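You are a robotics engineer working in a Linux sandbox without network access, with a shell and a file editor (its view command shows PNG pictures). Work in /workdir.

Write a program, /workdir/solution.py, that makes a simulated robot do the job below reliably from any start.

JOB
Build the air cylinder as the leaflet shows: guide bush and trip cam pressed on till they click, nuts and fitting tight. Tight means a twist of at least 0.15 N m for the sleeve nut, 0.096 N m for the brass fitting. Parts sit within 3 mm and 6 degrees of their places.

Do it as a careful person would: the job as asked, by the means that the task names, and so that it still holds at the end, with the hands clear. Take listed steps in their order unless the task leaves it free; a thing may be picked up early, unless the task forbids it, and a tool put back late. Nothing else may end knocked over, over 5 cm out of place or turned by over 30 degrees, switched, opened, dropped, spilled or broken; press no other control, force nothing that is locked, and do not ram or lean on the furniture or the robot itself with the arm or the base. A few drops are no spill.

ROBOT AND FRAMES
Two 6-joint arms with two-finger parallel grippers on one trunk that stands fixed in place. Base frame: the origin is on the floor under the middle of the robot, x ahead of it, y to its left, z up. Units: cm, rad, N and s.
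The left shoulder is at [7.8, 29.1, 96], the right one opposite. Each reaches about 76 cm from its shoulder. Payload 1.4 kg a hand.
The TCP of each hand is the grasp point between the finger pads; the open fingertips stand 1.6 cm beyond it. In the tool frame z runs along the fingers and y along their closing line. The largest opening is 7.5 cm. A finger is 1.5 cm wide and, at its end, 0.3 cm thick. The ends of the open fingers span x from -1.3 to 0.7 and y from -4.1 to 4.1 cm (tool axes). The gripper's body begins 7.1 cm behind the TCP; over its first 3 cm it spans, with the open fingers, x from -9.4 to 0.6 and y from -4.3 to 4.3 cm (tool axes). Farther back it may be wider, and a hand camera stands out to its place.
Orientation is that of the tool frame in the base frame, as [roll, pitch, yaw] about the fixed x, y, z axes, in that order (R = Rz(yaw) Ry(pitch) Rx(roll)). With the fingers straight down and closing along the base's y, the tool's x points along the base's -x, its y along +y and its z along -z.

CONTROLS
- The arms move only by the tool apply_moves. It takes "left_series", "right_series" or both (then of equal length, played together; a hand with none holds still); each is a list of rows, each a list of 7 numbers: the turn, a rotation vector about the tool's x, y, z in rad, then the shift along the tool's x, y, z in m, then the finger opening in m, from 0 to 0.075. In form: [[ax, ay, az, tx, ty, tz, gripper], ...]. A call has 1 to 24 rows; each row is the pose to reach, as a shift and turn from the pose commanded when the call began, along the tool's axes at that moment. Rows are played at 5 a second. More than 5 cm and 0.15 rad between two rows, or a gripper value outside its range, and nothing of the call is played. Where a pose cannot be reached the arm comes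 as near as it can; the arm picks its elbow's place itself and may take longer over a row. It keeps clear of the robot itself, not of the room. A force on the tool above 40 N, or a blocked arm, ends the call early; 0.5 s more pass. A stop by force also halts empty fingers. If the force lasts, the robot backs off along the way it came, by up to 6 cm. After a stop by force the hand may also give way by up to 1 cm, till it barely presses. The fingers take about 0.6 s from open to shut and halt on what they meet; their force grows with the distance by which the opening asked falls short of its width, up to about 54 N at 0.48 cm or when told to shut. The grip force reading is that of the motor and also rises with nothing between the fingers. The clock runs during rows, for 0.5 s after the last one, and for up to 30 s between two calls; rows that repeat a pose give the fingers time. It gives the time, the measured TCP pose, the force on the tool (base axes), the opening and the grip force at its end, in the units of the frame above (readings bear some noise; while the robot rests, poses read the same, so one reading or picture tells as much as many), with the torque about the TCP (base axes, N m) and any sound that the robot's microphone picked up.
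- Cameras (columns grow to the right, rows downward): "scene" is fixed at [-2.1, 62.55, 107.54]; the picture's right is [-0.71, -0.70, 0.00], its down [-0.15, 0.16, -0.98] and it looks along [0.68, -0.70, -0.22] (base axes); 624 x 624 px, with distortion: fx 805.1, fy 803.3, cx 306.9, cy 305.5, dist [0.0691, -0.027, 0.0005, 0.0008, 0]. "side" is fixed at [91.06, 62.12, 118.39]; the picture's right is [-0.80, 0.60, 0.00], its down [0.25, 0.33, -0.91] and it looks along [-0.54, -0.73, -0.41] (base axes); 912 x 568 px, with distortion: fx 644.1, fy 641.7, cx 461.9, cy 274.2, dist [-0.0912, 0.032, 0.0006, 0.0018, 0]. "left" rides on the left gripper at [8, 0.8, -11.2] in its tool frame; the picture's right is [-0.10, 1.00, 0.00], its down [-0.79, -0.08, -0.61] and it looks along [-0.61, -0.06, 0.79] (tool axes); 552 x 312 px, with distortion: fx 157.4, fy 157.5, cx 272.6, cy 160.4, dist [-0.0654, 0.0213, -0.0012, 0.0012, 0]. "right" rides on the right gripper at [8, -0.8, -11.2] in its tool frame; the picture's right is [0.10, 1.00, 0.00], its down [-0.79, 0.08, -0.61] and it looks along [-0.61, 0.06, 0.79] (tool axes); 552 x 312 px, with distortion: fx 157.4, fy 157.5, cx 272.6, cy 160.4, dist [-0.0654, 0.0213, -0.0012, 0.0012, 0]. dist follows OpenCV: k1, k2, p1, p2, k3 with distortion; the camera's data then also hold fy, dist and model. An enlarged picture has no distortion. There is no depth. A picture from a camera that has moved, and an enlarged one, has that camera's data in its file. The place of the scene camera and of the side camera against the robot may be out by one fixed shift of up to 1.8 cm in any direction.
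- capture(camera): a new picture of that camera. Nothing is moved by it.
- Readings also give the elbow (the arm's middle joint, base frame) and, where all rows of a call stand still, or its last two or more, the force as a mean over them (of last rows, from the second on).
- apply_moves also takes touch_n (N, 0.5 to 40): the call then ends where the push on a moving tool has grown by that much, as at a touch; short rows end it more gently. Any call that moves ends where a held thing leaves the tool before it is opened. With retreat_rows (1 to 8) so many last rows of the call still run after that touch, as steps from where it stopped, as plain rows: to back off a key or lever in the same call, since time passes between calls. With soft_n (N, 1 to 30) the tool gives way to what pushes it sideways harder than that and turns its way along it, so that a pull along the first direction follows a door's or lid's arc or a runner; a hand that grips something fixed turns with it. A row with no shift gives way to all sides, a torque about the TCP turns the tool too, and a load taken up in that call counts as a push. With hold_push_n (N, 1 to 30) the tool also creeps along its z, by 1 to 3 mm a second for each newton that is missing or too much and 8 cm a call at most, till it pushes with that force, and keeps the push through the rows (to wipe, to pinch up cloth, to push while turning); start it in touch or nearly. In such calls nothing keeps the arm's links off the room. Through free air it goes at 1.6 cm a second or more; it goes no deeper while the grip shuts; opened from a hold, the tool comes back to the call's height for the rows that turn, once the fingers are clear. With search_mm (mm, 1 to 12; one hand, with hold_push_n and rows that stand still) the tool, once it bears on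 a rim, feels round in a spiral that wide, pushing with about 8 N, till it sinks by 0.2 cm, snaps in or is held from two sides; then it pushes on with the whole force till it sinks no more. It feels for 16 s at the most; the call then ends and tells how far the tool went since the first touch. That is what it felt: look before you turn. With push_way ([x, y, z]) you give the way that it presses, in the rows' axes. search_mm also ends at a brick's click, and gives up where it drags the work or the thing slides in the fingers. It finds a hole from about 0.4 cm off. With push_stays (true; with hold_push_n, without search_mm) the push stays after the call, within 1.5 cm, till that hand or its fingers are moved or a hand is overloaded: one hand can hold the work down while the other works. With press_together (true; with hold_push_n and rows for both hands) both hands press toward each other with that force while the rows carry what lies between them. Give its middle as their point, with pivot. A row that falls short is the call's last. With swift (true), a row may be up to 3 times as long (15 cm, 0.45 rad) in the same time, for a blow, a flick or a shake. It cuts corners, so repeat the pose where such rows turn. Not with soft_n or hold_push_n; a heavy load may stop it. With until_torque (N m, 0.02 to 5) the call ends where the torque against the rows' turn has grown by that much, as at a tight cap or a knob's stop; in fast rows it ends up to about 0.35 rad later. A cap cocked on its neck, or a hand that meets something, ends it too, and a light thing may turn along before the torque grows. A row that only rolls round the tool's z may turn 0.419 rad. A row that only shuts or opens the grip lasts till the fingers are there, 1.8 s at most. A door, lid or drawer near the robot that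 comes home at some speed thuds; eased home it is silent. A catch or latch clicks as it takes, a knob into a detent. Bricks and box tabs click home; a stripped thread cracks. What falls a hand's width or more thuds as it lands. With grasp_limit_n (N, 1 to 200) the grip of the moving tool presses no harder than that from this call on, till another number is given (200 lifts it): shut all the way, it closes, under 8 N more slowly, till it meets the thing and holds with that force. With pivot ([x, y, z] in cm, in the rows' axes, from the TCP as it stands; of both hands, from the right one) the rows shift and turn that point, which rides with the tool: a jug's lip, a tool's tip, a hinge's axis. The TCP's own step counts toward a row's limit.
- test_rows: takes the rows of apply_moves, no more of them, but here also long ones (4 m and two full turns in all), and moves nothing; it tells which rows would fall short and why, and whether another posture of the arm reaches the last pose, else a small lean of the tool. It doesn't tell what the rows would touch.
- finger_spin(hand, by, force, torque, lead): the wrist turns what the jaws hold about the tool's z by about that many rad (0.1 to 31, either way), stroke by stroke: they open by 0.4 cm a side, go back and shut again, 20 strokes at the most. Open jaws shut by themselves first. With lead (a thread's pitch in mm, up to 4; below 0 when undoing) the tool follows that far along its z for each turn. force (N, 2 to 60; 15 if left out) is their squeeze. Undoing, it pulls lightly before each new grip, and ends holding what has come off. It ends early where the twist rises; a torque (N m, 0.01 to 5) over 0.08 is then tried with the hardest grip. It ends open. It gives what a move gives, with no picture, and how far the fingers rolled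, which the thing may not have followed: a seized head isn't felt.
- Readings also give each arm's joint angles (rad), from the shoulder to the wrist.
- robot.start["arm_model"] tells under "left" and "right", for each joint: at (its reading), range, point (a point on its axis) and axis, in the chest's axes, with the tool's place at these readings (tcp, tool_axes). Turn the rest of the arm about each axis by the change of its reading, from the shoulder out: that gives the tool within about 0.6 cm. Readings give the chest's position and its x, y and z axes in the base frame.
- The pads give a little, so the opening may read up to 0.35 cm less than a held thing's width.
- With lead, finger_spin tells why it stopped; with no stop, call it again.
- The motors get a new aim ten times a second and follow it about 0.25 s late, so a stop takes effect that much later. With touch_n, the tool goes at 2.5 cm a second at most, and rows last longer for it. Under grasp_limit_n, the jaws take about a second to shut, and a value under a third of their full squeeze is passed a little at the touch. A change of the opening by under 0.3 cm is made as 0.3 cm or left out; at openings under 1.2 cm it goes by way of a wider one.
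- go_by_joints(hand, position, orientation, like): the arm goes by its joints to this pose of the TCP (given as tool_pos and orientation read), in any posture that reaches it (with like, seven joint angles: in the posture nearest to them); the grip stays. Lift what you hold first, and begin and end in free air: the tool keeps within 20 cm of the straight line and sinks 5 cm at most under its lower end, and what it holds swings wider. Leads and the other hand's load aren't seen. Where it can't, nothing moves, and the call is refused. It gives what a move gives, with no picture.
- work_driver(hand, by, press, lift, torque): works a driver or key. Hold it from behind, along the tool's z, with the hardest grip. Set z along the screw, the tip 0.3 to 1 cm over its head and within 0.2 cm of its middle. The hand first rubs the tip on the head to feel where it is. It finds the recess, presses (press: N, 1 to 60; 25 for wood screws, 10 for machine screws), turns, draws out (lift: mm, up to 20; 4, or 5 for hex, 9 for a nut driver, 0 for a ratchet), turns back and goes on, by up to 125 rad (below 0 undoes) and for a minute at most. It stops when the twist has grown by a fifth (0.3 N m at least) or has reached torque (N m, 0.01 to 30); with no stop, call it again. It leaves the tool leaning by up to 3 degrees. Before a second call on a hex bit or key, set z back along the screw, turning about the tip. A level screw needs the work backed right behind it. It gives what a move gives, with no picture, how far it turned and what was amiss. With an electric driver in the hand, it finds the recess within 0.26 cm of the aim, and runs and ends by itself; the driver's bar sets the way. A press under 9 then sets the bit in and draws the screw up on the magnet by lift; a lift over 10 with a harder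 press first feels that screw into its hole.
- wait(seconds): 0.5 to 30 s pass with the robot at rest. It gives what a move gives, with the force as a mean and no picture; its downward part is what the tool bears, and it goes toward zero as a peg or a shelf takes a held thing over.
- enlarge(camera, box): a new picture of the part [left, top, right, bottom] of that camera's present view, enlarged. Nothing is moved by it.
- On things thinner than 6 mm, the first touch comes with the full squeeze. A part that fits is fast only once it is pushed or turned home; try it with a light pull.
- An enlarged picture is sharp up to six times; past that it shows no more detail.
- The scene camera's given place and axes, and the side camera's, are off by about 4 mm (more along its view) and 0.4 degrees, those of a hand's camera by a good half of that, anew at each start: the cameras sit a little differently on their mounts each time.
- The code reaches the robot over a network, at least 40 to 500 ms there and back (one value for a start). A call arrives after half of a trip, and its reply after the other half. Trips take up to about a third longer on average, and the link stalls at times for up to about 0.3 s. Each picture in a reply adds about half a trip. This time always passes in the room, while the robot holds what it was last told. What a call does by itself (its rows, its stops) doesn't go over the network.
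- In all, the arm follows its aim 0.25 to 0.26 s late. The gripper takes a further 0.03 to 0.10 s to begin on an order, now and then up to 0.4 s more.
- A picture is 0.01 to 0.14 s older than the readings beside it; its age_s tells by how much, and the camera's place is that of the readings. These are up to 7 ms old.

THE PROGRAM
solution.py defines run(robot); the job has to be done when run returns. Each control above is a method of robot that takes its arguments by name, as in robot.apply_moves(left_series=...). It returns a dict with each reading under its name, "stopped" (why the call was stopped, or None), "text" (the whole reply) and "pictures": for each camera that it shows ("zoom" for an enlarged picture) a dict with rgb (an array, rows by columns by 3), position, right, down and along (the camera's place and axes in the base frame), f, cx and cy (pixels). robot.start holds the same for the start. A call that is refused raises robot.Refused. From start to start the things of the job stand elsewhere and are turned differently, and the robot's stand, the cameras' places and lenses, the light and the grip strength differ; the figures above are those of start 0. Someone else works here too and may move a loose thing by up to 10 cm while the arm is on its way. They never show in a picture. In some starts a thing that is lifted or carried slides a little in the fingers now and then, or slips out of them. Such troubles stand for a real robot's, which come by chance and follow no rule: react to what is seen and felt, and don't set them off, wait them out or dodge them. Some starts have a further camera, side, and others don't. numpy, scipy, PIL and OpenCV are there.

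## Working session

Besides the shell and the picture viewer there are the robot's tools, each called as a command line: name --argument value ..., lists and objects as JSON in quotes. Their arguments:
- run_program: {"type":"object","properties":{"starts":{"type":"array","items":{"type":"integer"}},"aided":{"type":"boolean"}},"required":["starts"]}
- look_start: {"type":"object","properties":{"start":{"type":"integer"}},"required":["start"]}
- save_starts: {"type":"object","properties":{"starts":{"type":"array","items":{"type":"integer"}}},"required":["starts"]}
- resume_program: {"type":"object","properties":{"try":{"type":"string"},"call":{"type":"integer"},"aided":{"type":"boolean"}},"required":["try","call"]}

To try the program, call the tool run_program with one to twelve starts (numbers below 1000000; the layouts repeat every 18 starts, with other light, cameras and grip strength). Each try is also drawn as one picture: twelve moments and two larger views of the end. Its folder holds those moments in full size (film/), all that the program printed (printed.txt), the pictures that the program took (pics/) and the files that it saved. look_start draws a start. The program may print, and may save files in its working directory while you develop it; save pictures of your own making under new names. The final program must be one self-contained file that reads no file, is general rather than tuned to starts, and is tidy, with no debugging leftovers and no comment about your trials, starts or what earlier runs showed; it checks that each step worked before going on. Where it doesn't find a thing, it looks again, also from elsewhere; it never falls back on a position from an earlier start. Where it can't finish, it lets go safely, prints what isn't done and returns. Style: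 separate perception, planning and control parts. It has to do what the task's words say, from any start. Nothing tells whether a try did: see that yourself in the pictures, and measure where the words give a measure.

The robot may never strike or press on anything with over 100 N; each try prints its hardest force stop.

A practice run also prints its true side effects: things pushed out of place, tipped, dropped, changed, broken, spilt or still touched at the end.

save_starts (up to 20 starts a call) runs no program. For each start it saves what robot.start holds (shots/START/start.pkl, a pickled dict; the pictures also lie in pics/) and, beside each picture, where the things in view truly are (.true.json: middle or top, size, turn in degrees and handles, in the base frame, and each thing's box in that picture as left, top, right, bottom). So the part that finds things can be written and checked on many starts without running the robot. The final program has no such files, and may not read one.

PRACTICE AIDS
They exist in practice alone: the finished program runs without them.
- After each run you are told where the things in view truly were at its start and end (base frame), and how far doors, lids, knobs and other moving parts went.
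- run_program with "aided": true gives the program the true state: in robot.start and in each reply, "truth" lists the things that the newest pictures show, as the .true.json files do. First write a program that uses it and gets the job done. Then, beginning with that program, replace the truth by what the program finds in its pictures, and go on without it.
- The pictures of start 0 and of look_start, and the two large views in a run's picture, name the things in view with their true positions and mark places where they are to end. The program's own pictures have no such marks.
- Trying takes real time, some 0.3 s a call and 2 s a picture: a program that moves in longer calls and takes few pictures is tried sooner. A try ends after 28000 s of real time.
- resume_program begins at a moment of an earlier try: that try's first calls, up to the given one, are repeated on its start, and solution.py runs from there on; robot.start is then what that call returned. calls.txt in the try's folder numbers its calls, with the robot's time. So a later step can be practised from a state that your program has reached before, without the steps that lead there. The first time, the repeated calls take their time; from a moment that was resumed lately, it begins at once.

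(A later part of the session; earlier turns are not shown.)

```bash
cd /workdir && cat src/37_finding.py src/38_room.py src/39_scene.py
```

```text
def mat_colour(views):
    """The logarithm of the mat's colour in views of one camera, or None where they show little of it."""
    xs, ys = np.meshgrid(np.arange(*MAT_X) + 0.5, np.arange(*MAT_Y) + 0.5)
    points, colours = np.c_[xs.ravel(), ys.ravel(), np.zeros(xs.size)], []
    for view in views:
        pixels = view.project(points)
        colours.append(sample(view.rgb, pixels[None])[0][view.shows(pixels)].astype(float))
    colours = np.log(np.vstack(colours) + 6)
    colours = colours[(colours[:, 1] - colours[:, 0] > 0.15) & (colours[:, 1] - colours[:, 2] > -0.02)]
    return np.median(colours, 0) if len(colours) > 20 else None


def tint_of(colours, reference):
    """Redness, blueness and brightness of colours against a reference."""
    red, green, blue = np.moveaxis(np.log(colours.astype(np.float32) + 6) - reference.astype(np.float32), -1, 0)
    return np.stack([red - green, blue - green, green], -1)


class ColourVolume:
    """For a grid of places over the table: how well the views agree that they have a part's colour."""

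    STEP = 0.45

    def __init__(self, views, low, high, solids):
        self.low, self.shape = np.array(low, float), np.ceil(np.subtract(high, low) / self.STEP).astype(int)
        points = self.low + np.indices(self.shape).reshape(3, -1).T * self.STEP
        self.open = points[:, 2] > floor_under(points) + 0.1
        self.points, self.groups = points, []
        self.fill(solids)
        references = {camera: mat_colour([view for view in views if view.camera == camera])
                      for camera in {view.camera for view in views}}
        for eye in {tuple(view.eye) for view in views if references[view.camera] is not None}:
            group = sorted((view for view in views if tuple(view.eye) == eye), key=lambda view: view.focal[0])
            colours, seen = np.zeros((len(points), 3), np.uint8), np.zeros(len(points), bool)
            for view in group:
                pixels = view.project(points)
                shown = np.flatnonzero(view.shows(pixels))
                column, row = (pixels[shown] + 0.5).astype(int).T
                colours[shown], seen[shown] = cv2.blur(view.rgb, (3, 3))[row, column] if view.focal[0] > 300 else view.rgb[row, column], True
            self.groups.append((group[0], tint_of(colours, references[group[0].camera]), seen))

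    def fill(self, bodies, margin=0.15):
        """Rules out the places within bodies."""
        for shape, pose in bodies:
            for hull in shape.hulls:
                corners = transform(pose, hull.corners)
                first = np.clip((corners.min(0) - margin - self.low) // self.STEP, 0, self.shape).astype(int)
                last = np.clip((corners.max(0) + margin - self.low) // self.STEP + 1, 0, self.shape).astype(int)
                near = np.arange(len(self.open)).reshape(self.shape)[tuple(map(slice, first, last))].ravel()
                self.open[near[hull.distance(transform(inverse(pose), self.points[near])) < margin]] = False

    def agreement(self, kind, bodies):
        """For each place the share of the views that see a part's colour there, squared; and as much
        for those places alone whose colour the bodies behind them cannot account for."""
        matches = np.array([seen & ((tints >= kind.tint[:, 0]) & (tints <= kind.tint[:, 1])).all(1)
                            for _, tints, seen in self.groups])
        likely = np.flatnonzero(self.open & (matches.sum(0) >= max(2, len(matches) // 3)))
        agreement, witnesses = np.zeros((2, len(self.points)), np.float32)
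        clear = np.array([seen[likely] for _, _, seen in self.groups])
        for shown, (view, _, _) in zip(clear, self.groups):
            shown[shown] = ~hidden_by([*view.blockers, *bodies], self.points[likely[shown]], view.eye)
        agreement[likely] = ((matches[:, likely] & clear).sum(0) / (clear.sum(0) + 0.6)) ** 2
        for match, (view, _, _) in zip(matches, self.groups):
            which = np.flatnonzero(match & (agreement > 0.25))
            behind = view.eye + (self.points[which] - view.eye) * view.eye[2] / (view.eye[2] - self.points[which, 2:])
            witnesses[which] += not kind.grey or (
                ~hidden_by([*view.blockers, *bodies], behind, view.eye, -0.3) & (TABLE.distance(behind - Z_AXIS) < 0))
        return agreement.reshape(self.shape), agreement * (witnesses >= 2)

    def look_up(self, values, points):
        cells = ((points - self.low) / self.STEP + 0.5).astype(np.int32)
        inside = ((cells >= 0) & (cells < self.shape)).all(-1)
        return np.where(inside, values.take(cells @ np.array(values.strides, np.int32) // values.itemsize, mode="clip"), 0)


def floor_under(points):
    """Height of the table, the mat or the base plate under points."""
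    x, y = points[..., 0], points[..., 1]
    on_mat = (x > MAT_X[0]) & (x < MAT_X[1]) & (np.abs(y) < MAT_Y[1])
    return np.where((np.abs(x) < PLATE[0]) & (np.abs(y) < PLATE[1]), PLATE[2], np.where(on_mat, 0, TABLE_Z))


def height_over_floor(kind, pose):
    points = placed(pose, kind.clouds)[0][0][:3].T
    return float((points[:, 2] - floor_under(points)).min())


class PartFinder:
    """Finds loose parts: by their colour where they may be, and by their edges how they lie.

    It looks for them on the table, or else perched anywhere on the cylinder.
    """

    LEAST_MERIT, SURE_MERIT = 0.6, 0.85
    OVER_TABLE, ROUND_CYLINDER = ((-25.5, -33, -0.55), (32, 38, 13)), ((-6, -10, 1.65), (6, 6, 21))

    def __init__(self, views, bodies, perched=False):
        self.views, self.bodies, self.perched, self.random = views, list(bodies), perched, np.random.default_rng(0)
        self.volume = ColourVolume(views, *(self.ROUND_CYLINDER if perched else self.OVER_TABLE), bodies)

    def find(self, kind, count):
        """The poses of up to so many parts of a kind. Later searches take them as known."""
        (agreement, seeds), found, poses = self.volume.agreement(kind, self.bodies), [], []
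        seeds = agreement.ravel() if self.perched else seeds
        proposals = self.propose(kind, agreement, seeds) if seeds.any() else []
        proposals = [pose for pose, score in proposals if score > 0.4 * proposals[0][1]]
        while proposals and len(found) < count + 6 and sum(merit > self.SURE_MERIT for _, merit in found) < count:
            near = [norm(transform(pose, kind.heart) - transform(proposals[0], kind.heart)) < 2.0 for pose in proposals]
            found.append(self.confirm(kind, agreement, list(itertools.compress(proposals, near))))
            proposals = [pose for pose, done in zip(proposals, near) if not done]
        note("find", kind.name, self.perched, trace_found(self, found))
        for pose, merit in sorted(found, key=lambda entry: -entry[1]):
            apart = all(norm(pose[:3, 3] - other[:3, 3]) > 1.5 for other in poses)
            if merit > self.LEAST_MERIT and len(poses) < count and apart:
                poses.append(pose)
                self.bodies.append((kind.shape, pose))
                self.volume.fill(self.bodies[-1:], 0.35)
        return poses

    def hover(self, kind, pose):
        """How far a pose is above where the part would lie."""
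        return 0.0 if self.perched else height_over_floor(kind, pose)

    def filling(self, kind, agreement, places, axes):
        """How much more of its colour there is within a part than round it, for many poses."""
        inner, outer = (self.volume.look_up(agreement, places[:, None] + probes @ axes.transpose(0, 2, 1)).mean(1)
                        for probes in (kind.core, kind.shell))
        return inner - outer

    def propose(self, kind, agreement, seeds):
        """Poses on the table in which a part would fill a patch of its colour, with their scores."""
        random, feet = self.random, kind.corners[::1 + len(kind.corners) // 40]

        def rate(places, axes):
            if not self.perched:
                lowest = places[:, None] + feet @ axes.transpose(0, 2, 1)
                places = places + Z_AXIS * (floor_under(lowest) - lowest[..., 2]).max(1)[:, None]
            return places, self.filling(kind, agreement, places, axes)

        weights, count, tries = seeds.astype(float) ** 2, int(4000 * kind.radius), 12
        tilts = np.where(random.random(count) < 0.6, random.choice(kind.rests, count), np.arccos(random.uniform(-1, 1, count)))
        axes = Rotation.from_euler("ZYZ", np.c_[random.uniform(0, 7, count), tilts, random.uniform(0, 7, count)]).as_matrix()
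        places, scores = rate(self.volume.points[random.choice(len(weights), count, p=weights / weights.sum())]
                              - np.einsum("nij,nj->ni", axes, random.choice(kind.core, count)), axes)
        best = distinct(kind, places, axes, scores, 150)
        places, axes, scores = places[best], axes[best], scores[best]
        for spread in (0.5, 0.5, 0.35, 0.25, 0.15) if best else ():
            turns = random.normal(size=(len(places) * tries, 3)) * spread * (0.6 / kind.radius if kind.radius > 3 else 0)
            new_axes = Rotation.from_rotvec(turns).as_matrix() @ axes.repeat(tries, 0)
            new_places, new_scores = rate(places.repeat(tries, 0) + random.normal(size=turns.shape) * spread, new_axes)
            pick = new_scores.reshape(-1, tries).argmax(1) + np.arange(len(places)) * tries
            better = new_scores[pick] > scores
            for old, new in ((places, new_places), (axes, new_axes), (scores, new_scores)):
                old[better] = new[pick][better]
        return [(frame(places[i], axes[i]), scores[i]) for i in distinct(kind, places, axes, scores, 120)]

    def confirm(self, kind, agreement, poses):
        """The best pose that a fit from about these poses leads to, and its merit."""
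        def merit(fit):
            filling = self.filling(kind, agreement, fit.pose[None, :3, 3], fit.pose[None, :3, :3])[0]
            return (fit.share / kind.clarity * min(1, fit.expected / 60) * np.clip(filling / 0.3, 0, 1) ** 0.5
                    * (1 - 0.4 * np.clip((abs(self.hover(kind, fit.pose)) - 0.1) / 0.5, 0, 1)))

        def rough(start):
            heart = frame(kind.heart)
            start = fit_part(kind.bulk, start @ heart, views[:5], (0.7, 0.45, 0.25), loose, pixel_spacing=6)
            if kind.heart.any():
                return fit_part(kind.shape, start.pose @ inverse(heart), views[:5], (1.0, 0.5, 0.25), loose, pixel_spacing=8)
            return start

        def polish(starts):
            return max((fit_part(kind.shape, fit.pose, views, (0.3, 0.2, 0.12, 0.07), loose)
                        for fit in sorted(map(rough, starts), key=merit)[-2:]), key=merit)

        centre, loose = transform(poses[0], kind.heart), stiffness(0.6, 0.35)
        views = views_for(kind, self.views, centre, self.bodies)
        resting = [rotation(Z_AXIS * azimuth) @ rotation(Y_AXIS * rest) for rest in kind.rests
                   for azimuth in (kind.SPINS[::3] if 0 < rest < np.pi else [0] if kind.round else kind.SPINS[:6])]
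        best = polish(poses[:5] + [frame(centre - axes @ kind.heart, axes) for axes in resting])
        for attempt in range(4):
            if merit(best) < 0.35 or (attempt > 0 and merit(best) > self.SURE_MERIT):
                break
            flips = [best.pose @ frame(2 * kind.heart + Z_AXIS * shift, rotation(X_AXIS * np.pi))
                     for shift in (-1, -0.5, 0, 0.5, 1)]
            nudges = [moved(best.pose, self.random.normal(size=6) * np.repeat([0.4, 0.7 / kind.radius], 3)) for _ in range(6)]
            nudges.append(shifted(best.pose, -Z_AXIS * self.hover(kind, best.pose)))
            best = max(best, polish(nudges if attempt else flips), key=merit)
        return best.pose, merit(best)


def distinct(kind, places, axes, scores, most):
    """Indices of the best poses, leaving out those much like a better one."""
    chosen, scores, hearts = [], scores.copy(), places + axes @ kind.heart
    while len(chosen) < most and scores.max(initial=0) > 0:
        best = int(np.argmax(scores))
        chosen.append(best)
        near = np.linalg.norm(hearts - hearts[best], axis=1) < 1.5
        likeness = axes[:, :, 2] @ axes[best, :, 2]
        scores[near] *= 0.93
        scores[near & ((np.abs(likeness) if kind.reversible else likeness) > 0.87)] = 0
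    return chosen


def fit_furniture(shape, guesses, views, occluders, information):
    """The pose of a large body, fitted to whole pictures from several first guesses."""
    def find_marks(pose, tolerance):
        return [marks for view in views for marks in body_marks(view, shape, pose, occluders, tolerance, pixel_spacing=12)]

    fits = sorted((align(guess, find_marks, (2.5, 1.5, 0.7), information) for guess in guesses), key=lambda fit: -fit.share)
    return max((align(fit.pose, find_marks, (1.5, 1.0, 0.6, 0.35, 0.2), information) for fit in fits[:4]),
               key=lambda fit: fit.share)


def find_room(views, kit_origin):
    """The tray, the leaflet and the robot's trunk as bodies."""
    views = [view for view in views if view.distortion.any()]
    on_table, fixture = stiffness((3, 3, 0.05), (0.002, 0.002, 0.1)), [(FIXTURE, np.eye(4))]
    trunk = fit_furniture(TRUNK, [frame((x, 0, z) - kit_origin) for x in (-2, 0, 2) for z in (-1.5, 1.5)], views, [],
                          stiffness(2, 0.001))
    tray = fit_furniture(TRAY, [frame((3, MAT_Y[1] + gap, 0)) for gap in (2.5, 4.5, 6.5)], views, [], on_table)
    leaflet = fit_furniture(LEAFLET, [frame((MAT_X[1] + gap, y, 0), rotation(Z_AXIS * turn)) for gap in (3.5, 6, 8.5)
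                                      for y in (-6, -3, 0, 3, 6) for turn in (-0.12, 0, 0.12)], views, fixture, on_table)
    note("room", *[(f.pose[:3, 3], round(f.share, 2), int(f.expected)) for f in (trunk, tray, leaflet)])
    return [(TRUNK, trunk.pose), (TRAY, tray.pose), (LEAFLET, leaflet.pose)]


# =============================================================================================
# Perception: what is known of the scene
# =============================================================================================

class Part:
    """One part of the kit. Its pose is None while it is held or lost, its place None while it is loose.

    An inspected pose was seen from close by, a doubted one was not borne out, and a fast part is pressed
    or screwed on. It is counted how often the part was dropped, not seen where it should be, searched
    for in vain and let go in its place.
    """

    def __init__(self, kind, pose=None):
        self.kind, self.pose, self.place = kind, pose, None
        self.inspected = self.doubted = self.fast = False
        self.losses = self.misses = self.vain_searches = self.insertions = 0


class Scene:
    """The things round the robot."""

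    SEARCH_ORDER = (RING, SPRING, CAP, CAM, FITTING, BUSH, NUT, BARREL, PISTON, WASHER)

    def __init__(self):
        self.room = [(FIXTURE, np.eye(4)), (SHIRTS, np.eye(4))]
        pegs = iter(WASHER_PEGS)
        self.parts = [Part(place.kind, WASHER.standing(*next(pegs), PEG_TOP) if place.kind is WASHER else None)
                      for place in PLACES]

    def loose(self):
        return [part for part in self.parts if part.place is None]

    def needs_search(self):
        return any(part.doubted or (part.pose is None and part.vain_searches < 2) for part in self.loose())

    def part_in(self, place):
        return next((part for part in self.parts if part.place is place), None)

    def bodies(self, *without):
        return self.room + [(part.kind.shape, part.pose) for part in self.parts
                            if part.pose is not None and part not in without]

    def landmarks_and_occluders(self):
        landmarks = [(part.kind.shape, part.pose) for part in self.parts if part.place and part.kind in (CAP, BARREL)]
        known = [FIXTURE, *(shape for shape, _ in landmarks)]
        return dict(landmarks=landmarks, occluders=[body for body in self.bodies() if body[0] not in known])

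    def guide_to(self, place):
        return next((part for part in self.parts if part.kind is place.guide), None)

    def guide_offset(self, place):
        """How far the top of the part that guides another one to a place is off the cylinder's axis."""
        guide = self.guide_to(place)
        if not guide:
            return np.zeros(3)
        top = transform(guide.pose, Z_AXIS * np.copysign(guide.kind.height / 2, guide.pose[2, 2]))
        return np.clip(top, -0.3, 0.3) * [1, 1, 0]

    def update(self, views):
        """Checks the loose parts against views of the whole table, and finds those that are lost or have moved."""
        def in_doubt(part):
            if part.doubted or part.pose is None:
                return True
            fit, merit = refit(part.kind, part.pose, views, self.bodies(part), 0.2, 0.08)
            note("check", part.kind.name, "merit %.2f n %d" % (merit, fit.expected), fit.pose[:3, 3])
            return merit < 0.5 and fit.expected > 40

        doubted = list(filter(in_doubt, self.loose()))
        finder = PartFinder(views, self.bodies(*doubted))
        for kind in sorted({part.kind for part in doubted}, key=self.SEARCH_ORDER.index):
            parts = [part for part in doubted if part.kind is kind]
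            poses = finder.find(kind, len(parts))
            if len(poses) < len(parts) and any(part.losses or part.insertions for part in parts):
                poses += PartFinder(views, finder.bodies, perched=True).find(kind, len(parts) - len(poses))
            poses += [part.pose for part in parts if part.pose is not None
                      and all(norm(part.pose[:3, 3] - pose[:3, 3]) > 1.5 for pose in poses)]
            for part, pose in zip(parts, itertools.chain(poses, itertools.repeat(None))):
                part.pose, part.inspected, part.doubted = pose, False, False
                part.vain_searches = part.vain_searches + 1 if pose is None else 0
```

```bash
cd /workdir && cat src/50_kinematics.py src/55_paths.py src/58_viewpoints.py
```

```text
# =============================================================================================
# Planning: the arms' kinematics
# =============================================================================================

class Chain:
    """Nominal kinematics of one arm in the base frame.

    Its six angles are azimuth, shoulder, elbow, wrist pitch, wrist yaw and roll; the last two are
    zero when the tool lies in the arm's plane with its x toward the robot.
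    """

    def __init__(self, model, chest):
        foot, shoulder, _, elbow, wrist, on_yaw, on_roll = np.array(model["point"], float)
        at, axes = np.array(model["at"], float), np.array(model["axis"], float)
        radial = unit((shoulder - foot) * [1, 1, 0])
        self.base = chest + [foot[0], foot[1], shoulder[2]]
        self.offset = (shoulder - foot) @ radial
        self.upper, self.fore = norm(elbow - shoulder), norm(wrist - elbow)
        self.crank = at[1] + at[3] - np.arctan2((wrist - elbow) @ radial, (wrist - elbow)[2])
        hub = on_roll + axes[6] * ((on_yaw - on_roll) @ axes[6])
        self.neck = norm(hub - wrist)
        self.tcp = np.array(model["tool_axes"], float) @ (np.array(model["tcp"], float) - hub)
        limits = np.array(model["range"], float)[[0, 1, 3, 4, 5, 6]]
        limits[0] = sorted(limits[0] * np.sign(axes[0][2]))
        limits[4] -= limits[4].mean()
        limits[2, 0] = self.crank + 0.3
        self.low, self.high = limits.T

    def links(self, angles):
        """A point on each joint's axis, these axes, and the tool's pose."""
        radial, lateral = heading(angles[0]), heading(angles[0] + np.pi / 2)
        leans = np.cumsum(angles[1:4]) - [0, self.crank, 0]
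        ways = np.outer(np.sin(leans), radial) + np.outer(np.cos(leans), Z_AXIS)
        shoulder = self.base + self.offset * radial
        elbow, wrist, hub = shoulder + np.cumsum(ways * [[self.upper], [self.fore], [self.neck]], 0)
        inward = cross(lateral, ways[2])
        axes = np.array([inward, lateral, ways[2]]).T @ rotation(X_AXIS * angles[4]) @ rotation(Z_AXIS * angles[5])
        return (np.array([self.base, shoulder, elbow, wrist, hub, hub]),
                np.array([Z_AXIS, lateral, lateral, lateral, inward, axes[:, 2]]), frame(hub + axes @ self.tcp, axes))

    def pose(self, angles):
        return self.links(angles)[2]

    def angles(self, poses):
        """The angles for one or many tool poses, whatever the limits; beyond reach the elbow's is negative."""
        x, y, z = poses[..., :3, 0], poses[..., :3, 1], poses[..., :3, 2]
        hub = poses[..., :3, 3] - poses[..., :3, :3] @ self.tcp - self.base
        azimuth = np.arctan2(hub[..., 1], hub[..., 0])
        cos, sin = np.cos(azimuth), np.sin(azimuth)
        pitch = np.arctan2(z[..., 0] * cos + z[..., 1] * sin, z[..., 2]) % (2 * np.pi)
        yaw = np.arcsin(np.clip(z[..., 0] * sin - z[..., 1] * cos, -1, 1))
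        inward = np.stack([np.cos(pitch) * cos, np.cos(pitch) * sin, -np.sin(pitch)], -1)
        roll = np.arctan2(-(y * inward).sum(-1), (x * inward).sum(-1))
        out = np.hypot(hub[..., 0], hub[..., 1]) - self.offset - self.neck * np.sin(pitch)
        up = hub[..., 2] - self.neck * np.cos(pitch)
        cosine = (out * out + up * up - self.upper ** 2 - self.fore ** 2) / (2 * self.upper * self.fore)
        bend = np.arccos(np.clip(cosine, -1, 1))
        shoulder = np.arctan2(out, up) - np.arctan2(self.fore * np.sin(bend), self.upper + self.fore * np.cos(bend))
        elbow = bend + self.crank
        return np.stack([azimuth, shoulder, np.where(cosine < 1, elbow, -cosine), pitch - shoulder - elbow, yaw, roll], -1)

    def leeway(self, angles):
        """How far the angles are from their limits."""
        return np.minimum(angles - self.low, self.high - angles).min(-1)


class Kinematics:
    """Where an arm's tool truly is in the kit frame, learnt from what the hand's camera sees.

    The errors are: an offset and a sag under the hand's weight for each joint, a shift and turn of
    the arm's base, and a shift and turn of the tool. What the last sighting leaves unexplained is
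    kept as a local correction that fades with the distance from that posture.
    """

    SPREADS = np.r_[0.02, 0.02, 0.02, 0.07, 0.05, 0.04, 0, 2e-4, 2e-4, 1e-3, 1e-3, 1e-3,
                    2.5, 2.5, 1.5, 0.006, 0.012, 0.012, 0.1, 0.1, 0.1, 0.003, 0.003, 0.003]
    SLACK = np.diag(np.r_[[0.05] * 3, [0.002] * 3] ** 2)
    HAND_CENTRE, FADE = (-3.5, 0, -12), 0.6

    def __init__(self, chain, kit_origin):
        self.chain, self.kit_origin = chain, kit_origin
        self.errors, self.covariance = np.zeros(24), np.diag(self.SPREADS ** 2)
        self.sightings = []
        self.local_angles, self.local_error = np.zeros(6), np.zeros(6)
        self._apply_errors()

    def _apply_errors(self):
        base = self.chain.base
        self.base = moved(frame(base - self.kit_origin), self.errors[12:18]) @ frame(-base)
        self.tool = moved(np.eye(4), self.errors[18:])

    def _levers(self, angles):
        points, axes, pose = self.chain.links(angles)
        arms = transform(pose, self.HAND_CENTRE) - points
        return axes[:, 1] * arms[:, 0] - axes[:, 0] * arms[:, 1]

    def _bias(self, angles):
        return self.errors[:6] + self.errors[6:12] * self._levers(angles)

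    def _local(self, angles):
        return self.local_error * np.exp(-np.sum((angles - self.local_angles) ** 2) / self.FADE ** 2)

    def links(self, angles):
        """As Chain.links, for read angles, in the kit frame."""
        points, axes, pose = self.chain.links(angles + self._bias(angles))
        return transform(self.base, points), axes @ self.base[:3, :3].T, self.base @ pose @ self.tool

    def pose(self, angles):
        return moved(self.links(angles)[2], self._local(angles))

    def rough_angles(self, poses):
        return self.chain.angles(inverse(self.base) @ poses @ inverse(self.tool)) - self.errors[:6]

    def angles(self, pose):
        """The angles to be read when the tool is truly at a pose."""
        angles = self.rough_angles(pose)
        for _ in range(2):
            angles = self.rough_angles(moved(pose, -self._local(angles))) + self.errors[:6] - self._bias(angles)
        return angles

    def leeway(self, angles):
        return np.minimum(self.chain.leeway(angles), self.chain.leeway(angles + self.errors[:6]) + 0.02)

    def _jacobian(self, angles):
        points, axes, pose = self.links(angles)
        joints = np.c_[np.cross(axes, pose[:3, 3] - points), axes].T
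        base = np.eye(6)
        base[:3, 3:] = -cross_matrix(pose[:3, 3] - points[0])
        return pose, np.c_[joints, joints * self._levers(angles), base, np.kron(np.eye(2), pose[:3, :3])]

    def uncertainty(self, angles):
        jacobian = self._jacobian(angles)[1]
        return jacobian @ self.covariance @ jacobian.T + self.SLACK

    def learn(self, angles, pose, covariance):
        """Takes in that the tool was seen at a pose while the joints read these angles."""
        others = [seen for seen in self.sightings if np.abs(seen[0] - angles).max() > 0.08]
        self.sightings = others[-50:] + [(angles, pose, np.linalg.inv(covariance + self.SLACK))]
        for _ in range(3 if len(self.sightings) < 4 else 1):
            information, pull = np.eye(24), -self.errors / np.maximum(self.SPREADS, 1e-9)
            for seen_angles, seen_pose, weight in self.sightings:
                expected, jacobian = self._jacobian(seen_angles)
                jacobian, miss = jacobian * self.SPREADS, difference(seen_pose, expected)
                weight = weight / max(1.0, np.sqrt(miss @ weight @ miss / 50)) if len(self.sightings) > 5 else weight
                information += jacobian.T @ weight @ jacobian
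                pull += jacobian.T @ weight @ miss
            self.errors = self.errors + self.SPREADS * np.linalg.solve(information, pull)
            self.covariance = np.linalg.inv(information) * np.outer(self.SPREADS, self.SPREADS)
            self._apply_errors()
        self.local_angles, self.local_error = angles, difference(pose, self.links(angles)[2])


def tool_axes(azimuth, tilt):
    """Tool orientation with a level closing line, whose fingers lean by tilt from straight down toward azimuth."""
    return rotation(Z_AXIS * azimuth) @ rotation(Y_AXIS * (np.pi - tilt))


# =============================================================================================
# Planning: clearance and paths
# =============================================================================================

class Obstacles:
    """Bodies, given as (shape, pose), that a moving arm has to keep clear of."""

    def __init__(self, bodies):
        self.planes, boxes = [], []
        for shape, pose in bodies:
            for hull in shape.hulls:
                normals, corners = hull.normals @ pose[:3, :3].T, transform(pose, hull.corners)
                self.planes.append(np.c_[normals, hull.offsets - normals @ pose[:3, 3]].astype(np.float32))
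                boxes.append((corners.min(0), corners.max(0)))
        self.low, self.high = np.array(boxes).transpose(1, 0, 2)

    def clearance(self, clouds, enough=2.0, hopeless=0.0):
        """The least gap to clouds of balls, each given as (4 x n centres, radius), up to enough."""
        for centres, radius in clouds:
            gaps = np.maximum(self.low - centres[:3].max(1), centres[:3].min(1) - self.high).max(1) - radius
            for index in np.argsort(gaps):
                if gaps[index] >= enough or enough < hopeless:
                    break
                enough = min(enough, float((self.planes[index] @ centres).max(0).min()) - radius)
        return enough


class ArmBody:
    """The room that one arm takes up."""

    FINGER_CLOUDS = {side: [(cloud([p for p in finger.skin(0.3) if p[2] > -2.4]), 0.0),
                            (cloud([p for p in finger.skin(0.75) if p[2] < -2.2]), 0.2)]
                     for side, finger in FINGERS.items()}
    PALM_CLOUD = (cloud([p for p in PALM.skin(0.75) if p[2] > -10.9]), 0.2)
    MOTOR_CLOUD = (cloud([(-4.4, 0, z) for z in (-11, -13, -15, -17)]), 3.1)

    def __init__(self, kinematics, camera_offset):
        self.kinematics, self.camera_arm = kinematics, camera_arm_shape(camera_offset)
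        self.palm_clouds = [self.PALM_CLOUD, (cloud(self.camera_arm.skin(0.75)), 0.35), self.MOTOR_CLOUD]

    @classmethod
    def finger_clouds(cls, pose, opening):
        fingers = [placed(pose @ frame((0, side * opening / 2, 0)), clouds)
                   for side, clouds in cls.FINGER_CLOUDS.items()]
        return list(itertools.chain(*zip(*fingers)))

    def hand_clouds(self, pose, opening):
        return self.finger_clouds(pose, opening) + placed(pose, self.palm_clouds)

    @staticmethod
    def limbs(points, axes):
        """Start, end and radius of the upper arm, the forearm, the neck and the wrist's motor."""
        return [(points[1], points[2], 4.2), (points[2], points[3], 3.6), (points[3], points[4] - 4 * axes[4], 3.6),
                (points[4] - 3 * axes[4], points[4] - 6.2 * axes[4], 3.6)]

    def clouds(self, angles, opening, load=(), pose=None):
        """The moving part of the arm; load holds clouds in the tool frame."""
        points, axes, rough_pose = self.kinematics.links(angles)
        pose = rough_pose if pose is None else pose
        limbs = np.vstack([np.linspace(start, end, int(norm(end - start) / 3) + 2)
                           for start, end, _ in self.limbs(points, axes)[1:]])
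        return [*self.hand_clouds(pose, opening), *placed(pose, load), (cloud(limbs), 3.8)]

    def hand_bodies(self, pose, opening):
        return [*finger_bodies(pose, opening), (PALM, pose), (self.camera_arm, pose)]

    def limb_bodies(self, angles):
        shape = Shape()
        for limb in self.limbs(*self.kinematics.links(angles)[:2]):
            shape.add_limb(*limb)
        return [(shape, np.eye(4))]


class PathFinder:
    """Finds a way through joint space that keeps well clear, but for where it starts and ends."""

    LEVERS, MARGIN = np.array([55, 55, 45, 26, 19, 14]), 2.5

    def __init__(self, clearance, low, high, start, goal):
        self.clearance, self.low, self.high, self.ends = clearance, low, high, np.array([start, goal])
        self.end_gaps = np.array([clearance(start), clearance(goal)])
        self.random, self.caution = np.random.default_rng(0), 1.0

    def length(self, a, b):
        return np.linalg.norm((b - a) * self.LEVERS, axis=-1)

    def margin(self, angles):
        least = np.minimum(self.end_gaps - 0.05, 0.8 * self.caution * self.end_gaps)
        return min(self.caution * self.MARGIN, *(least + 0.08 * self.caution * self.length(self.ends, angles)))

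    def reach(self, a, b):
        """The share of the straight way from a to b that is free."""
        length, done, share = self.length(a, b) + 1e-6, 0.0, 0.0
        while True:
            angles = a + (b - a) * share
            gap, margin = self.clearance(angles), self.margin(angles)
            if gap < margin:
                return done
            if share == 1:
                return 1.0
            done, share = share, min(1.0, share + max(0.6, gap - 0.6 * margin) / length)

    def path(self):
        """Corners of the way, or None."""
        for self.caution in (1.0, 0.6, 0.35):
            corners = self._explore(*self.ends)
            if corners is not None:
                return self._shorten(corners)
        return None

    def _explore(self, start, goal):
        if self.reach(start, goal) == 1:
            return [start, goal]
        trees = [[[start]], [[goal]]]
        for attempt in range(200):
            spread = min(0.25 + 0.01 * attempt, 1.0)
            aim = start + (goal - start) * self.random.uniform() + self.random.normal(size=6) * spread
            aim, ends = np.clip(aim - [0, 0.25, 0, 0, 0, 0], self.low, self.high), [None, None]
            for index in (attempt % 2, 1 - attempt % 2):
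                branch = trees[index][int(np.argmin(self.length(np.array([b[-1] for b in trees[index]]), aim)))]
                share = self.reach(branch[-1], aim)
                aim = branch[-1] + (aim - branch[-1]) * share
                ends[index] = branch + [aim]
                if share > 0:
                    trees[index].append(ends[index])
            if share == 1:
                return ends[0] + ends[1][-2::-1]
        return None

    def _shorten(self, corners):
        for _ in range(3):
            points = [corners[0]] + [p for a, b in zip(corners, corners[1:]) for p in ((a + b) / 2, b)]
            corners, index = [points[-1]], len(points) - 1
            while index > 0:
                index = next(i for i in range(index) if i == index - 1 or self.reach(points[i], points[index]) == 1)
                corners.append(points[index])
        return corners[::-1]


def leeway_cost(leeway):
    """Grows as a posture nears the joints' limits, and is endless at them."""
    return np.where(leeway > 0.05, 4 * np.maximum(0.25 - leeway, 0), np.inf)


def viewpoint(body, mount, target, distance, direction, obstacles, occluders):
    """A free posture from which a hand's camera sees the target past its fingers, along about a direction; or None."""
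    axes = np.array([tool_axes(azimuth, tilt) for azimuth in np.radians(np.arange(0, 360, 15))
                     for tilt in (-0.3, 0, 0.2, 0.4, 0.6, 0.9)])
    rays = unit([(x, y, 1) for x, y in ((0, -0.25), (0, -0.6), (-0.7, -0.6), (0.7, -0.6), (-0.7, -0.2), (0.7, -0.2))])
    stretches = np.array([0.85, 1.0, 1.2, 1.5])
    which, ray, stretch = np.indices((len(axes), len(rays), len(stretches))).reshape(3, -1)
    directions = np.einsum("nij,nj->ni", axes[which], rays[ray] @ mount[:3, :3].T)
    eyes = target - directions * distance * stretches[stretch, None]
    poses = np.tile(np.eye(4), (len(which), 1, 1))
    poses[:, :3, :3], poses[:, :3, 3] = axes[which], eyes - axes[which] @ mount[:3, 3]
    angles = body.kinematics.rough_angles(poses)
    costs = (1.5 * np.linalg.norm(directions - unit(direction), axis=1) + np.abs(np.log(stretches[stretch]))
             + 0.15 * np.abs(rays[ray, 0]) + leeway_cost(body.kinematics.leeway(angles) - 0.03))
    for index in np.argsort(costs)[:np.isfinite(costs).sum()][:400]:
        if (obstacles.clearance(body.clouds(angles[index], FULL_OPENING), 3.1, 3.0) > 3.0
                and not hidden_by(occluders, target[None], eyes[index], -0.3)[0]):
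            return angles[index]
    return None


def parking_angles(body, eyes, area):
    """A posture away from the work that hides little of the area from these places."""
    outward = np.sign(body.kinematics.chain.base[1])

    def cost(angles):
        bodies = body.hand_bodies(body.kinematics.pose(angles), FULL_OPENING) + body.limb_bodies(angles)
        return sum(hidden_by(bodies, area, eye).mean() for eye in eyes) + 0.05 * (abs(angles[0]) - angles[1])

    return min((np.array([outward * azimuth, shoulder, elbow, 1.2, 0, 0]) for azimuth in (0.2, 0.7, 1.3)
                for shoulder, elbow in ((-0.5, 1.9), (-0.8, 1.7), (-0.4, 1.1))), key=cost)
```

```bash
cd /workdir && cat src/60_grasps.py src/62_turning.py
```

```text
# =============================================================================================
# Planning: grips, and the way of a part from where it lies to its place
# =============================================================================================

PAD = Hull(np.array([(x, y, z) for z, back, front, _, _ in FINGER_SECTIONS[:2] for x in (back, front) for y in (-9, 9)]))
PAD_POINTS = ((-0.05, 0, 1.15), (-0.35, 0, 0.7))
FINGER_CORNERS = np.array([(x, side * outer, z) for z, back, front, _, outer in FINGER_SECTIONS
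                           for x in (back, front) for side in (-1, 1)])
PALM_CORNERS = Hull(np.vstack([hull.corners for shape in (PALM, camera_arm_shape(0.8), camera_arm_shape(-0.8))
                               for hull in shape.hulls])).corners


def grips_across(kind, low, high, width):
    """Poses of the tool that grip a part across its axis between two heights, each with its cost."""
    line, needed = np.outer(np.linspace(low, high, 60), Z_AXIS), min(high - low, 1.2)
    levels = [level for index, level in enumerate(np.arange(high + 0.25, low - 0.3, -min(0.25, needed / 4)))
              if min(high - level, level - low) < 0.8 or index % 5 == 0]
    part = Obstacles([(kind.shape, np.eye(4))])
    for lean, level, pad in itertools.product(kind.leans, levels, PAD_POINTS):
        axes = tool_axes(0, lean)
        pose = frame(Z_AXIS * level - axes @ pad, axes)
        contact = (PAD.distance(transform(inverse(pose), line)) < -0.08).mean() * (high - low)
        if (contact > min(0.5, 0.7 * needed) and part.clearance(placed(pose, [ArmBody.PALM_CLOUD]), 0.6) > 0.5
                and part.clearance(ArmBody.finger_clouds(pose, width + 0.7), 0.2) > 0.1):
            yield pose, 1.5 * max(0, 1 - contact / needed) + 0.15 * (pad[2] > 1)


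@functools.cache
def grips_of(kind, makeshift=False):
    """Poses of the tool in a part's frame, up to a spin about its axis, and how poorly each holds it.

    The makeshift ones take a part by its knob, or else askew.
    """
    grips = list(grips_across(kind, *kind.band, kind.width))
    if FLAT in kind.rests and kind.height < FULL_OPENING - 1.2:
        ends = [rotation(X_AXIS * side * np.pi / 2) for side in (-1, 1)]
        grips += [(frame(-axes @ pad, axes), 1.0) for axes in ends for pad in PAD_POINTS]
    if makeshift and kind.knob:
        grips += [(frame(axes=rotation(Z_AXIS * spin)) @ pose, cost + 2)
                  for pose, cost in grips_across(kind, *kind.knob) for spin in kind.SPINS[:6]]
    elif makeshift:
        grips += [(turned(pose, rotation(X_AXIS * skew), Z_AXIS * pad_level(pose)), cost + 2 + 5 * abs(skew))
                  for pose, cost in grips for skew in (-0.4, -0.2, 0.2, 0.4)]
    return tuple(map(np.array, zip(*grips)))


def pad_level(grips):
    return grips[..., 2, 3] + grips[..., 2, :3] @ PAD_POINTS[1]


def grip_width(kind, grips):
    """How wide a part is between the fingers, for one or many poses of the tool in its frame."""
    across = np.where(pad_level(grips) > kind.knob[0] + 0.7, kind.knob[2], kind.width) if kind.knob else kind.width
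    return np.where(np.abs(grips[..., 2, 1]) > 0.7, kind.height, across)


def levelled(kind, pose):
    """The same pose of a round part, spun so that its y axis is level."""
    if not kind.round:
        return pose
    axis = pose[:3, 2]
    tilt, azimuth = np.arccos(np.clip(axis[2], -1, 1)), np.arctan2(axis[1], axis[0])
    return frame(pose[:3, 3], rotation(Z_AXIS * azimuth) @ rotation(Y_AXIS * tilt))


class Hold:
    """How an arm holds a part at a station: the tool's pose, the opening with which the hand comes and
    goes, and how far it rises straight up from there."""

    def __init__(self, station, arm, tool, opening, rise, cost):
        self.station, self.arm, self.tool = station, arm, tool
        self.opening, self.rise, self.cost = opening, rise, cost
        self.width = station.width_for(tool)

    @property
    def top(self):
        return shifted(self.tool, Z_AXIS * self.rise)


def dislike(arm, tools):
    """The cost of tool poses that are much like those in which an arm has failed before."""
    costs = np.zeros(tools.shape[:-2])
    for pose in arm.shunned:
        near = np.linalg.norm(tools[..., :3, 3] - pose[:3, 3], axis=-1) < 3
        costs += near * 4 * np.maximum((tools[..., :3, :3] * pose[:3, :3]).sum((-1, -2)) - 2.6, 0)
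    return costs


def is_free(arm, tool, opening, room, gap, leeway=0.06):
    """Whether an arm reaches a pose of the tool and keeps a gap to the room there."""
    angles = arm.kinematics.rough_angles(tool)
    return (arm.kinematics.leeway(angles) > leeway
            and room.clearance(arm.body.clouds(angles, opening, pose=tool), gap + 0.1, gap) > gap)


class Station:
    """A pose in which a part is taken up or let go, with the holds that the arms have on it there.

    place is the Place that the pose leads to, if any.
    """

    FLOOR_GAP, LEAST_GAP, FREE_GAP = 0.17, 0.12, 1.5

    def __init__(self, kind, pose, arms, room, grips, least_rise=2.5, cost=0.0, place=None):
        self.kind, self.pose, self.arms, self.room = kind, pose, arms, room
        self.least_rise, self.place, self.part = least_rise, place, Obstacles([(kind.shape, pose)])
        spins = np.array([frame(axes=rotation(Z_AXIS * spin)) for spin in kind.spins])
        self.tools, self.holds, self.load_gaps = pose @ spins[None] @ grips[:, None], {}, {}
        self.guesses = np.full((len(arms), *self.tools.shape[:2]), np.inf)
        free = self.tools[..., 2, 2] < 0.3
        tools, halves = self.tools[free], (grip_width(kind, grips)[:, None] * free)[free, None, None] / 2 + 0.5
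        fingers = FINGER_CORNERS + halves * np.sign(FINGER_CORNERS) * Y_AXIS
        gaps = []
        for corners, gap in ((fingers, self.FLOOR_GAP), (PALM_CORNERS, 0.7)):
            corners = tools[:, None, :3, 3] + corners @ tools[:, :3, :3].transpose(0, 2, 1)
            gaps.append((corners[..., 2] - floor_under(corners)).min(1) - gap)
        free[free] = np.minimum(*gaps) > 0
        tools = self.tools[free]
        for guesses, arm in zip(self.guesses, arms):
            leeway = np.min([arm.kinematics.leeway(arm.kinematics.rough_angles(frame(Z_AXIS * rise) @ tools))
                             for rise in (0, least_rise + 0.5)], 0)
            guesses[free] = cost + leeway_cost(leeway - 0.02) + 0.3 * (1 + tools[:, 2, 2]) + dislike(arm, tools)
        self.costs = self.guesses.min(2)

    def hold(self, arm_index, grip):
        """The best hold of one arm with one grip, or None. costs is exact for it from then on."""
        if (arm_index, grip) not in self.holds:
            guesses, best = self.guesses[arm_index, grip], None
            for spin in np.argsort(guesses):
                if guesses[spin] >= (best.cost - 0.1 if best else np.inf):
                    break
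                hold = self.examine(self.arms[arm_index], self.tools[grip, spin], guesses[spin])
                best = hold if hold and (not best or hold.cost < best.cost) else best
            self.holds[arm_index, grip], self.costs[arm_index, grip] = best, best.cost if best else np.inf
        return self.holds[arm_index, grip]

    def width_for(self, tool):
        return float(grip_width(self.kind, inverse(self.pose) @ tool))

    def examine(self, arm, tool, cost):
        width = self.width_for(tool)
        gap = self.room.clearance(arm.body.hand_clouds(tool, width), 0.7, self.LEAST_GAP)
        for play, penalty in ((0.7, 0), (0.35, 0.4)) if gap > self.LEAST_GAP else ():
            opening = min(width + 2 * play, FULL_OPENING)
            way = self.way_up(arm, tool, opening)
            if way:
                rise, least, last = way
                return Hold(self, arm, tool, opening, rise,
                            cost + penalty + 2.5 * (0.7 - min(gap, least)) + 1.5 * max(0, self.FREE_GAP - last))
        return None

    def load_gap(self, rise):
        """The gap between the room and the part, once that has risen by so much."""
        if rise not in self.load_gaps:
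            load = placed(shifted(self.pose, Z_AXIS * rise), self.kind.clouds)
            self.load_gaps[rise] = self.room.clearance(load, self.FREE_GAP, -9)
        return self.load_gaps[rise]

    def way_up(self, arm, tool, opening):
        """How far the hand rises till it is free, the least gap on the way and the gap at its end; or None."""
        least, way = 0.7, None
        for rise in sorted({0, 1.2, 2.5, *(self.least_rise + np.array([0, 1.5, 3, 5, 7.5, 10, 13]))}):
            pose = shifted(tool, Z_AXIS * rise)
            angles = arm.kinematics.rough_angles(pose)
            if arm.kinematics.leeway(angles) < 0.06 or self.load_gap(rise) < min(0, self.load_gap(0)) - 0.3:
                break
            clouds = arm.body.clouds(angles, opening, pose=pose)
            gap, past_part = (body.clearance(clouds, self.FREE_GAP + 0.1, self.LEAST_GAP) for body in (self.room, self.part))
            if min(gap, past_part) < self.LEAST_GAP:
                break
            least = min(least, gap)
            if rise >= self.least_rise:
                last = min(gap, past_part + 0.4, self.load_gap(rise))
                way = (rise, least, last) if not way or last > way[2] + 0.1 else way
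                if last >= self.FREE_GAP:
                    break
        return way


def cheapest_holds(stations, grip_costs):
    """The cheapest holds with one arm and one grip at all of the stations, and their cost."""
    best = np.inf, None
    while True:
        totals = sum(station.costs for station in stations) + grip_costs
        choice = np.unravel_index(totals.argmin(), totals.shape)
        if totals[choice] >= best[0] - 0.15:
            return best
        if all(station.hold(*choice) for station in stations[::-1]):
            holds = [station.hold(*choice) for station in stations]
            best = min(best, (sum(hold.cost for hold in holds) + grip_costs[choice[1]], holds), key=lambda pair: pair[0])


class Carriage:
    """Plans how a part gets to its place, if need be by setting it down and taking it anew."""

    REGRIP_COST, GRAZE = 3.0, 0.25

    def __init__(self, place, arms, bodies):
        self.place, self.kind, self.arms, self.room = place, place.kind, arms, Obstacles(bodies)

    def goals(self, arms, grips):
        drops = [drop for drop in (0, 0.3, 0.6, 0.9, 1.5, 2.2, 2.9, 3.6) if drop <= self.place.drop]
        return [Station(self.kind, shifted(self.place.rest, Z_AXIS * drop), arms, self.room, grips,
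                        max(2.5, self.place.depth + 1.5 - drop), 0.8 * drop, self.place) for drop in drops]

    def free_spots(self, count):
        """Places on the mat, well apart, with the most room round them."""
        spots = grid(np.arange(MAT_X[0] + 4, MAT_X[1] - 3, 1.5), np.arange(MAT_Y[0] + 4, MAT_Y[1] - 3, 1.5))
        columns = [cloud([spot + Z_AXIS * z for z in (0.6, 4, 8)]) for spot in spots]
        room, chosen = np.array([self.room.clearance([(column, 0)], 7.0) for column in columns]), []
        while len(chosen) < count and room.max() > min(self.kind.radius, 4.0) + 1.2:
            chosen.append(spots[room.argmax()])
            room[np.linalg.norm(spots - chosen[-1], axis=1) < 9] = 0
        return chosen

    def rests(self, arms, grips):
        stations = []
        for spot, rest in itertools.product(self.free_spots(6), self.kind.rests):
            lying = 0 < rest < np.pi
            for azimuth in self.kind.SPINS[::2] if lying else [0] if self.kind.round else self.kind.SPINS[:6:2]:
                pose = frame(spot, rotation(Z_AXIS * azimuth) @ rotation(Y_AXIS * rest))
                pose = shifted(pose, -Z_AXIS * height_over_floor(self.kind, pose))
                corners = transform(pose, self.kind.corners)
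                footing = np.linalg.norm(corners[corners[:, 2] < 0.05] - spot, axis=1).max()
                if not floor_under(corners).any() and self.room.clearance(placed(pose, self.kind.clouds), 1.1) > 1:
                    cost = 0.1 if lying else max(0.0, 0.3 * self.kind.height / footing - 0.7)
                    lift = Z_AXIS * self.GRAZE * (self.kind is WASHER)
                    stations.append(Station(self.kind, shifted(pose, lift), arms, self.room, grips, cost=cost))
        if self.kind is RING:
            stations.append(Station(RING, RING.standing(0, PORT[1] + 0.2, PORT_TOP), arms, self.room, grips))
        return stations

    def first_move(self, pose):
        """The holds with which to take the part from a pose and to set it down, or None.

        Where there is no other way, the first is planned as if the part lay a little higher, so that
        the fingertips will graze what it lies on; and at last makeshift grips are tried.
        """
        flips = [np.eye(4), FLIP][:1 + self.kind.reversible]
        for lift, makeshift in ((0, False), (self.GRAZE, False), (self.GRAZE, True)):
            grips, grip_costs = grips_of(self.kind, makeshift)
            goals = self.goals(self.arms, grips)
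            starts = [Station(self.kind, shifted(levelled(self.kind, pose @ flip), Z_AXIS * lift), self.arms,
                              self.room, grips) for flip in flips]
            cost, holds = self.search(starts, [], goals, grip_costs)
            if cost > self.REGRIP_COST + 1.5:
                cost, holds = self.search(starts, self.rests(self.arms, grips), goals, grip_costs)
            if holds:
                note("PLAN", self.kind.name, "%.1f" % cost, *map(describe, holds))
                return holds
        return None

    def spills(self, arms, grips):
        """Stations from which a held part is let fall a little way onto the mat, however it sits in the fingers."""
        stations = []
        for spot, azimuth, tilt in itertools.product(self.free_spots(3), (-0.8, 0, 0.8), (0.2, 0.6)):
            pose = frame(spot, tool_axes(azimuth, tilt) @ grips[0, :3, :3].T)
            lift = max(0.3 - height_over_floor(self.kind, pose), 2.2 - (pose @ grips[0])[2, 3])
            stations.append(Station(self.kind, shifted(pose, Z_AXIS * lift), arms, self.room, grips))
        return stations

    def from_hand(self, arm, to_place):
        """The hold with which to set down what an arm holds: in its place if it may be, else on the mat; or None."""
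        grips = inverse(arm.held_pose)[None]
        for stations in (self.goals, self.rests, self.spills)[not to_place:]:
            holds = list(filter(None, (station.hold(0, 0) for station in stations([arm], grips))))
            if holds:
                note("FROM HAND", self.kind.name, stations.__name__, describe(min(holds, key=lambda hold: hold.cost)))
                return min(holds, key=lambda hold: hold.cost)
        return None

    def search(self, starts, rests, goals, grip_costs):
        """Shortest way through the stations; a step is examined only once it lies on the best way."""
        stations, steps = starts + rests + goals, {}
        first_rest, first_goal = len(starts), len(starts + rests)
        lengths = np.full((len(stations),) * 2, np.inf)
        while True:
            costs = np.array([station.costs for station in stations])
            for a in range(first_rest if steps else first_goal):
                lengths[a, first_rest:] = (costs[a] + costs[first_rest:] + grip_costs).min((1, 2))
            lengths[:first_goal, first_goal:] = (costs[:first_goal, None] + costs[first_goal:] + grip_costs).min((2, 3))
            for step, (cost, _) in steps.items():
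                lengths[step] = cost
            totals, before, _ = dijkstra(lengths + self.REGRIP_COST, indices=range(first_rest),
                                         return_predecessors=True, min_only=True)
            way = [first_goal + int(totals[first_goal:].argmin())]
            if totals[way[0]] > 4 * self.REGRIP_COST + 15:
                return np.inf, None
            while before[way[0]] >= 0:
                way.insert(0, before[way[0]])
            unknown = [step for step in zip(way, way[1:]) if step not in steps]
            if not unknown:
                trace_way(self, [steps[step][1] for step in zip(way, way[1:])])
                return totals[way[-1]] - self.REGRIP_COST, steps[way[0], way[1]][1]
            a, b = unknown[0] if unknown[0][0] < first_rest else unknown[-1]
            steps[a, b] = cheapest_holds([stations[a], stations[b]], grip_costs)


# =============================================================================================
# Planning: pressing and screwing
# =============================================================================================

def pressing_hold(place, arms, bodies):
    """The most upright hold whose fingertips stand just over a part that rests in its place, or None."""
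    leans, top = np.radians(np.arange(-40, 66, 5)), Z_AXIS * (place.kind.height / 2 + 0.3)
    _, back, front, _, _ = FINGER_SECTIONS[0]
    grips = np.array([frame(top, tool_axes(0, lean)) @ frame((-np.interp(lean, (-0.05, 0.05), (back, front)), 0, -FINGERTIP))
                      for lean in leans])
    holds = cheapest_holds([Station(place.kind, place.rest, arms, Obstacles(bodies), grips)], 4 * np.abs(leans))[1]
    return holds and holds[0]


def longest_run(flags):
    """The indices of the longest run of true flags round a circle."""
    order = (np.arange(len(flags)) + np.argmin(flags)) % len(flags)
    return max((list(run) for flag, run in itertools.groupby(order, key=flags.__getitem__) if flag), key=len, default=[])


class Stroke:
    """A way to screw a part on: the hold to come and go by, the opening between the grips, and the
    angles about the part's axis, from the hold, at which the tool starts and ends."""

    PLAY, GAP = 0.45, 0.2

    def __init__(self, hold, start, end):
        self.hold, self.start, self.end = hold, start, end
        self.opening = hold.width + 2 * self.PLAY


def best_stroke(place, height, arms, bodies):
    """The longest stroke with a firm grip on a part that stands up to a height above its place, or None."""
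    kind, room, (grips, grip_costs) = place.kind, Obstacles(bodies), grips_of(place.kind)
    grips, grip_costs = grips[grip_costs < 0.45], grip_costs[grip_costs < 0.45]
    seat = Station(kind, place.pose, arms, room, grips, least_rise=height - 0.5)
    entry = Station(kind, shifted(place.pose, Z_AXIS * height), arms, room, grips[:1])
    opening, step, reached = kind.width + 2 * Stroke.PLAY, kind.spins[1], np.isfinite(seat.guesses)
    weights = np.array([1 / (1 + grip_costs + 0.5 * dislike(arm, seat.tools).max(1)) for arm in arms])

    def widened(hold, angle, way):
        for _ in range(3):
            tool = turned(hold.tool, rotation(Z_AXIS * (angle + way * step / 4)), place.pose[:3, 3])
            if all(is_free(hold.arm, shifted(tool, -Z_AXIS * sink), opening, room, Stroke.GAP) for sink in (0, height)):
                angle += way * step / 4
        return angle

    best, best_worth, hopes = None, 0.0, reached.sum(2) * weights
    for choice in zip(*np.unravel_index(np.argsort(-hopes, axis=None), hopes.shape)):
        if hopes[choice] <= best_worth * 1.05:
            break
        arm, tools = arms[choice[0]], seat.tools[choice[1]]
        run = longest_run([flag and is_free(arm, tool, opening, room, Stroke.GAP)
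                           for flag, tool in zip(reached[choice], tools)])
        if len(run) > 1 and len(run) * weights[choice] > best_worth:
            for index in np.argsort(np.abs(np.arange(len(run)) - len(run) / 2)):
                hold = entry.examine(arm, shifted(tools[run[index]], Z_AXIS * height), 0)
                if hold:
                    best, best_worth = (hold, (len(run) - 1 - index) * step, -index * step), len(run) * weights[choice]
                    break
    return best and Stroke(best[0], widened(best[0], best[1], 1), widened(best[0], best[2], -1))
```

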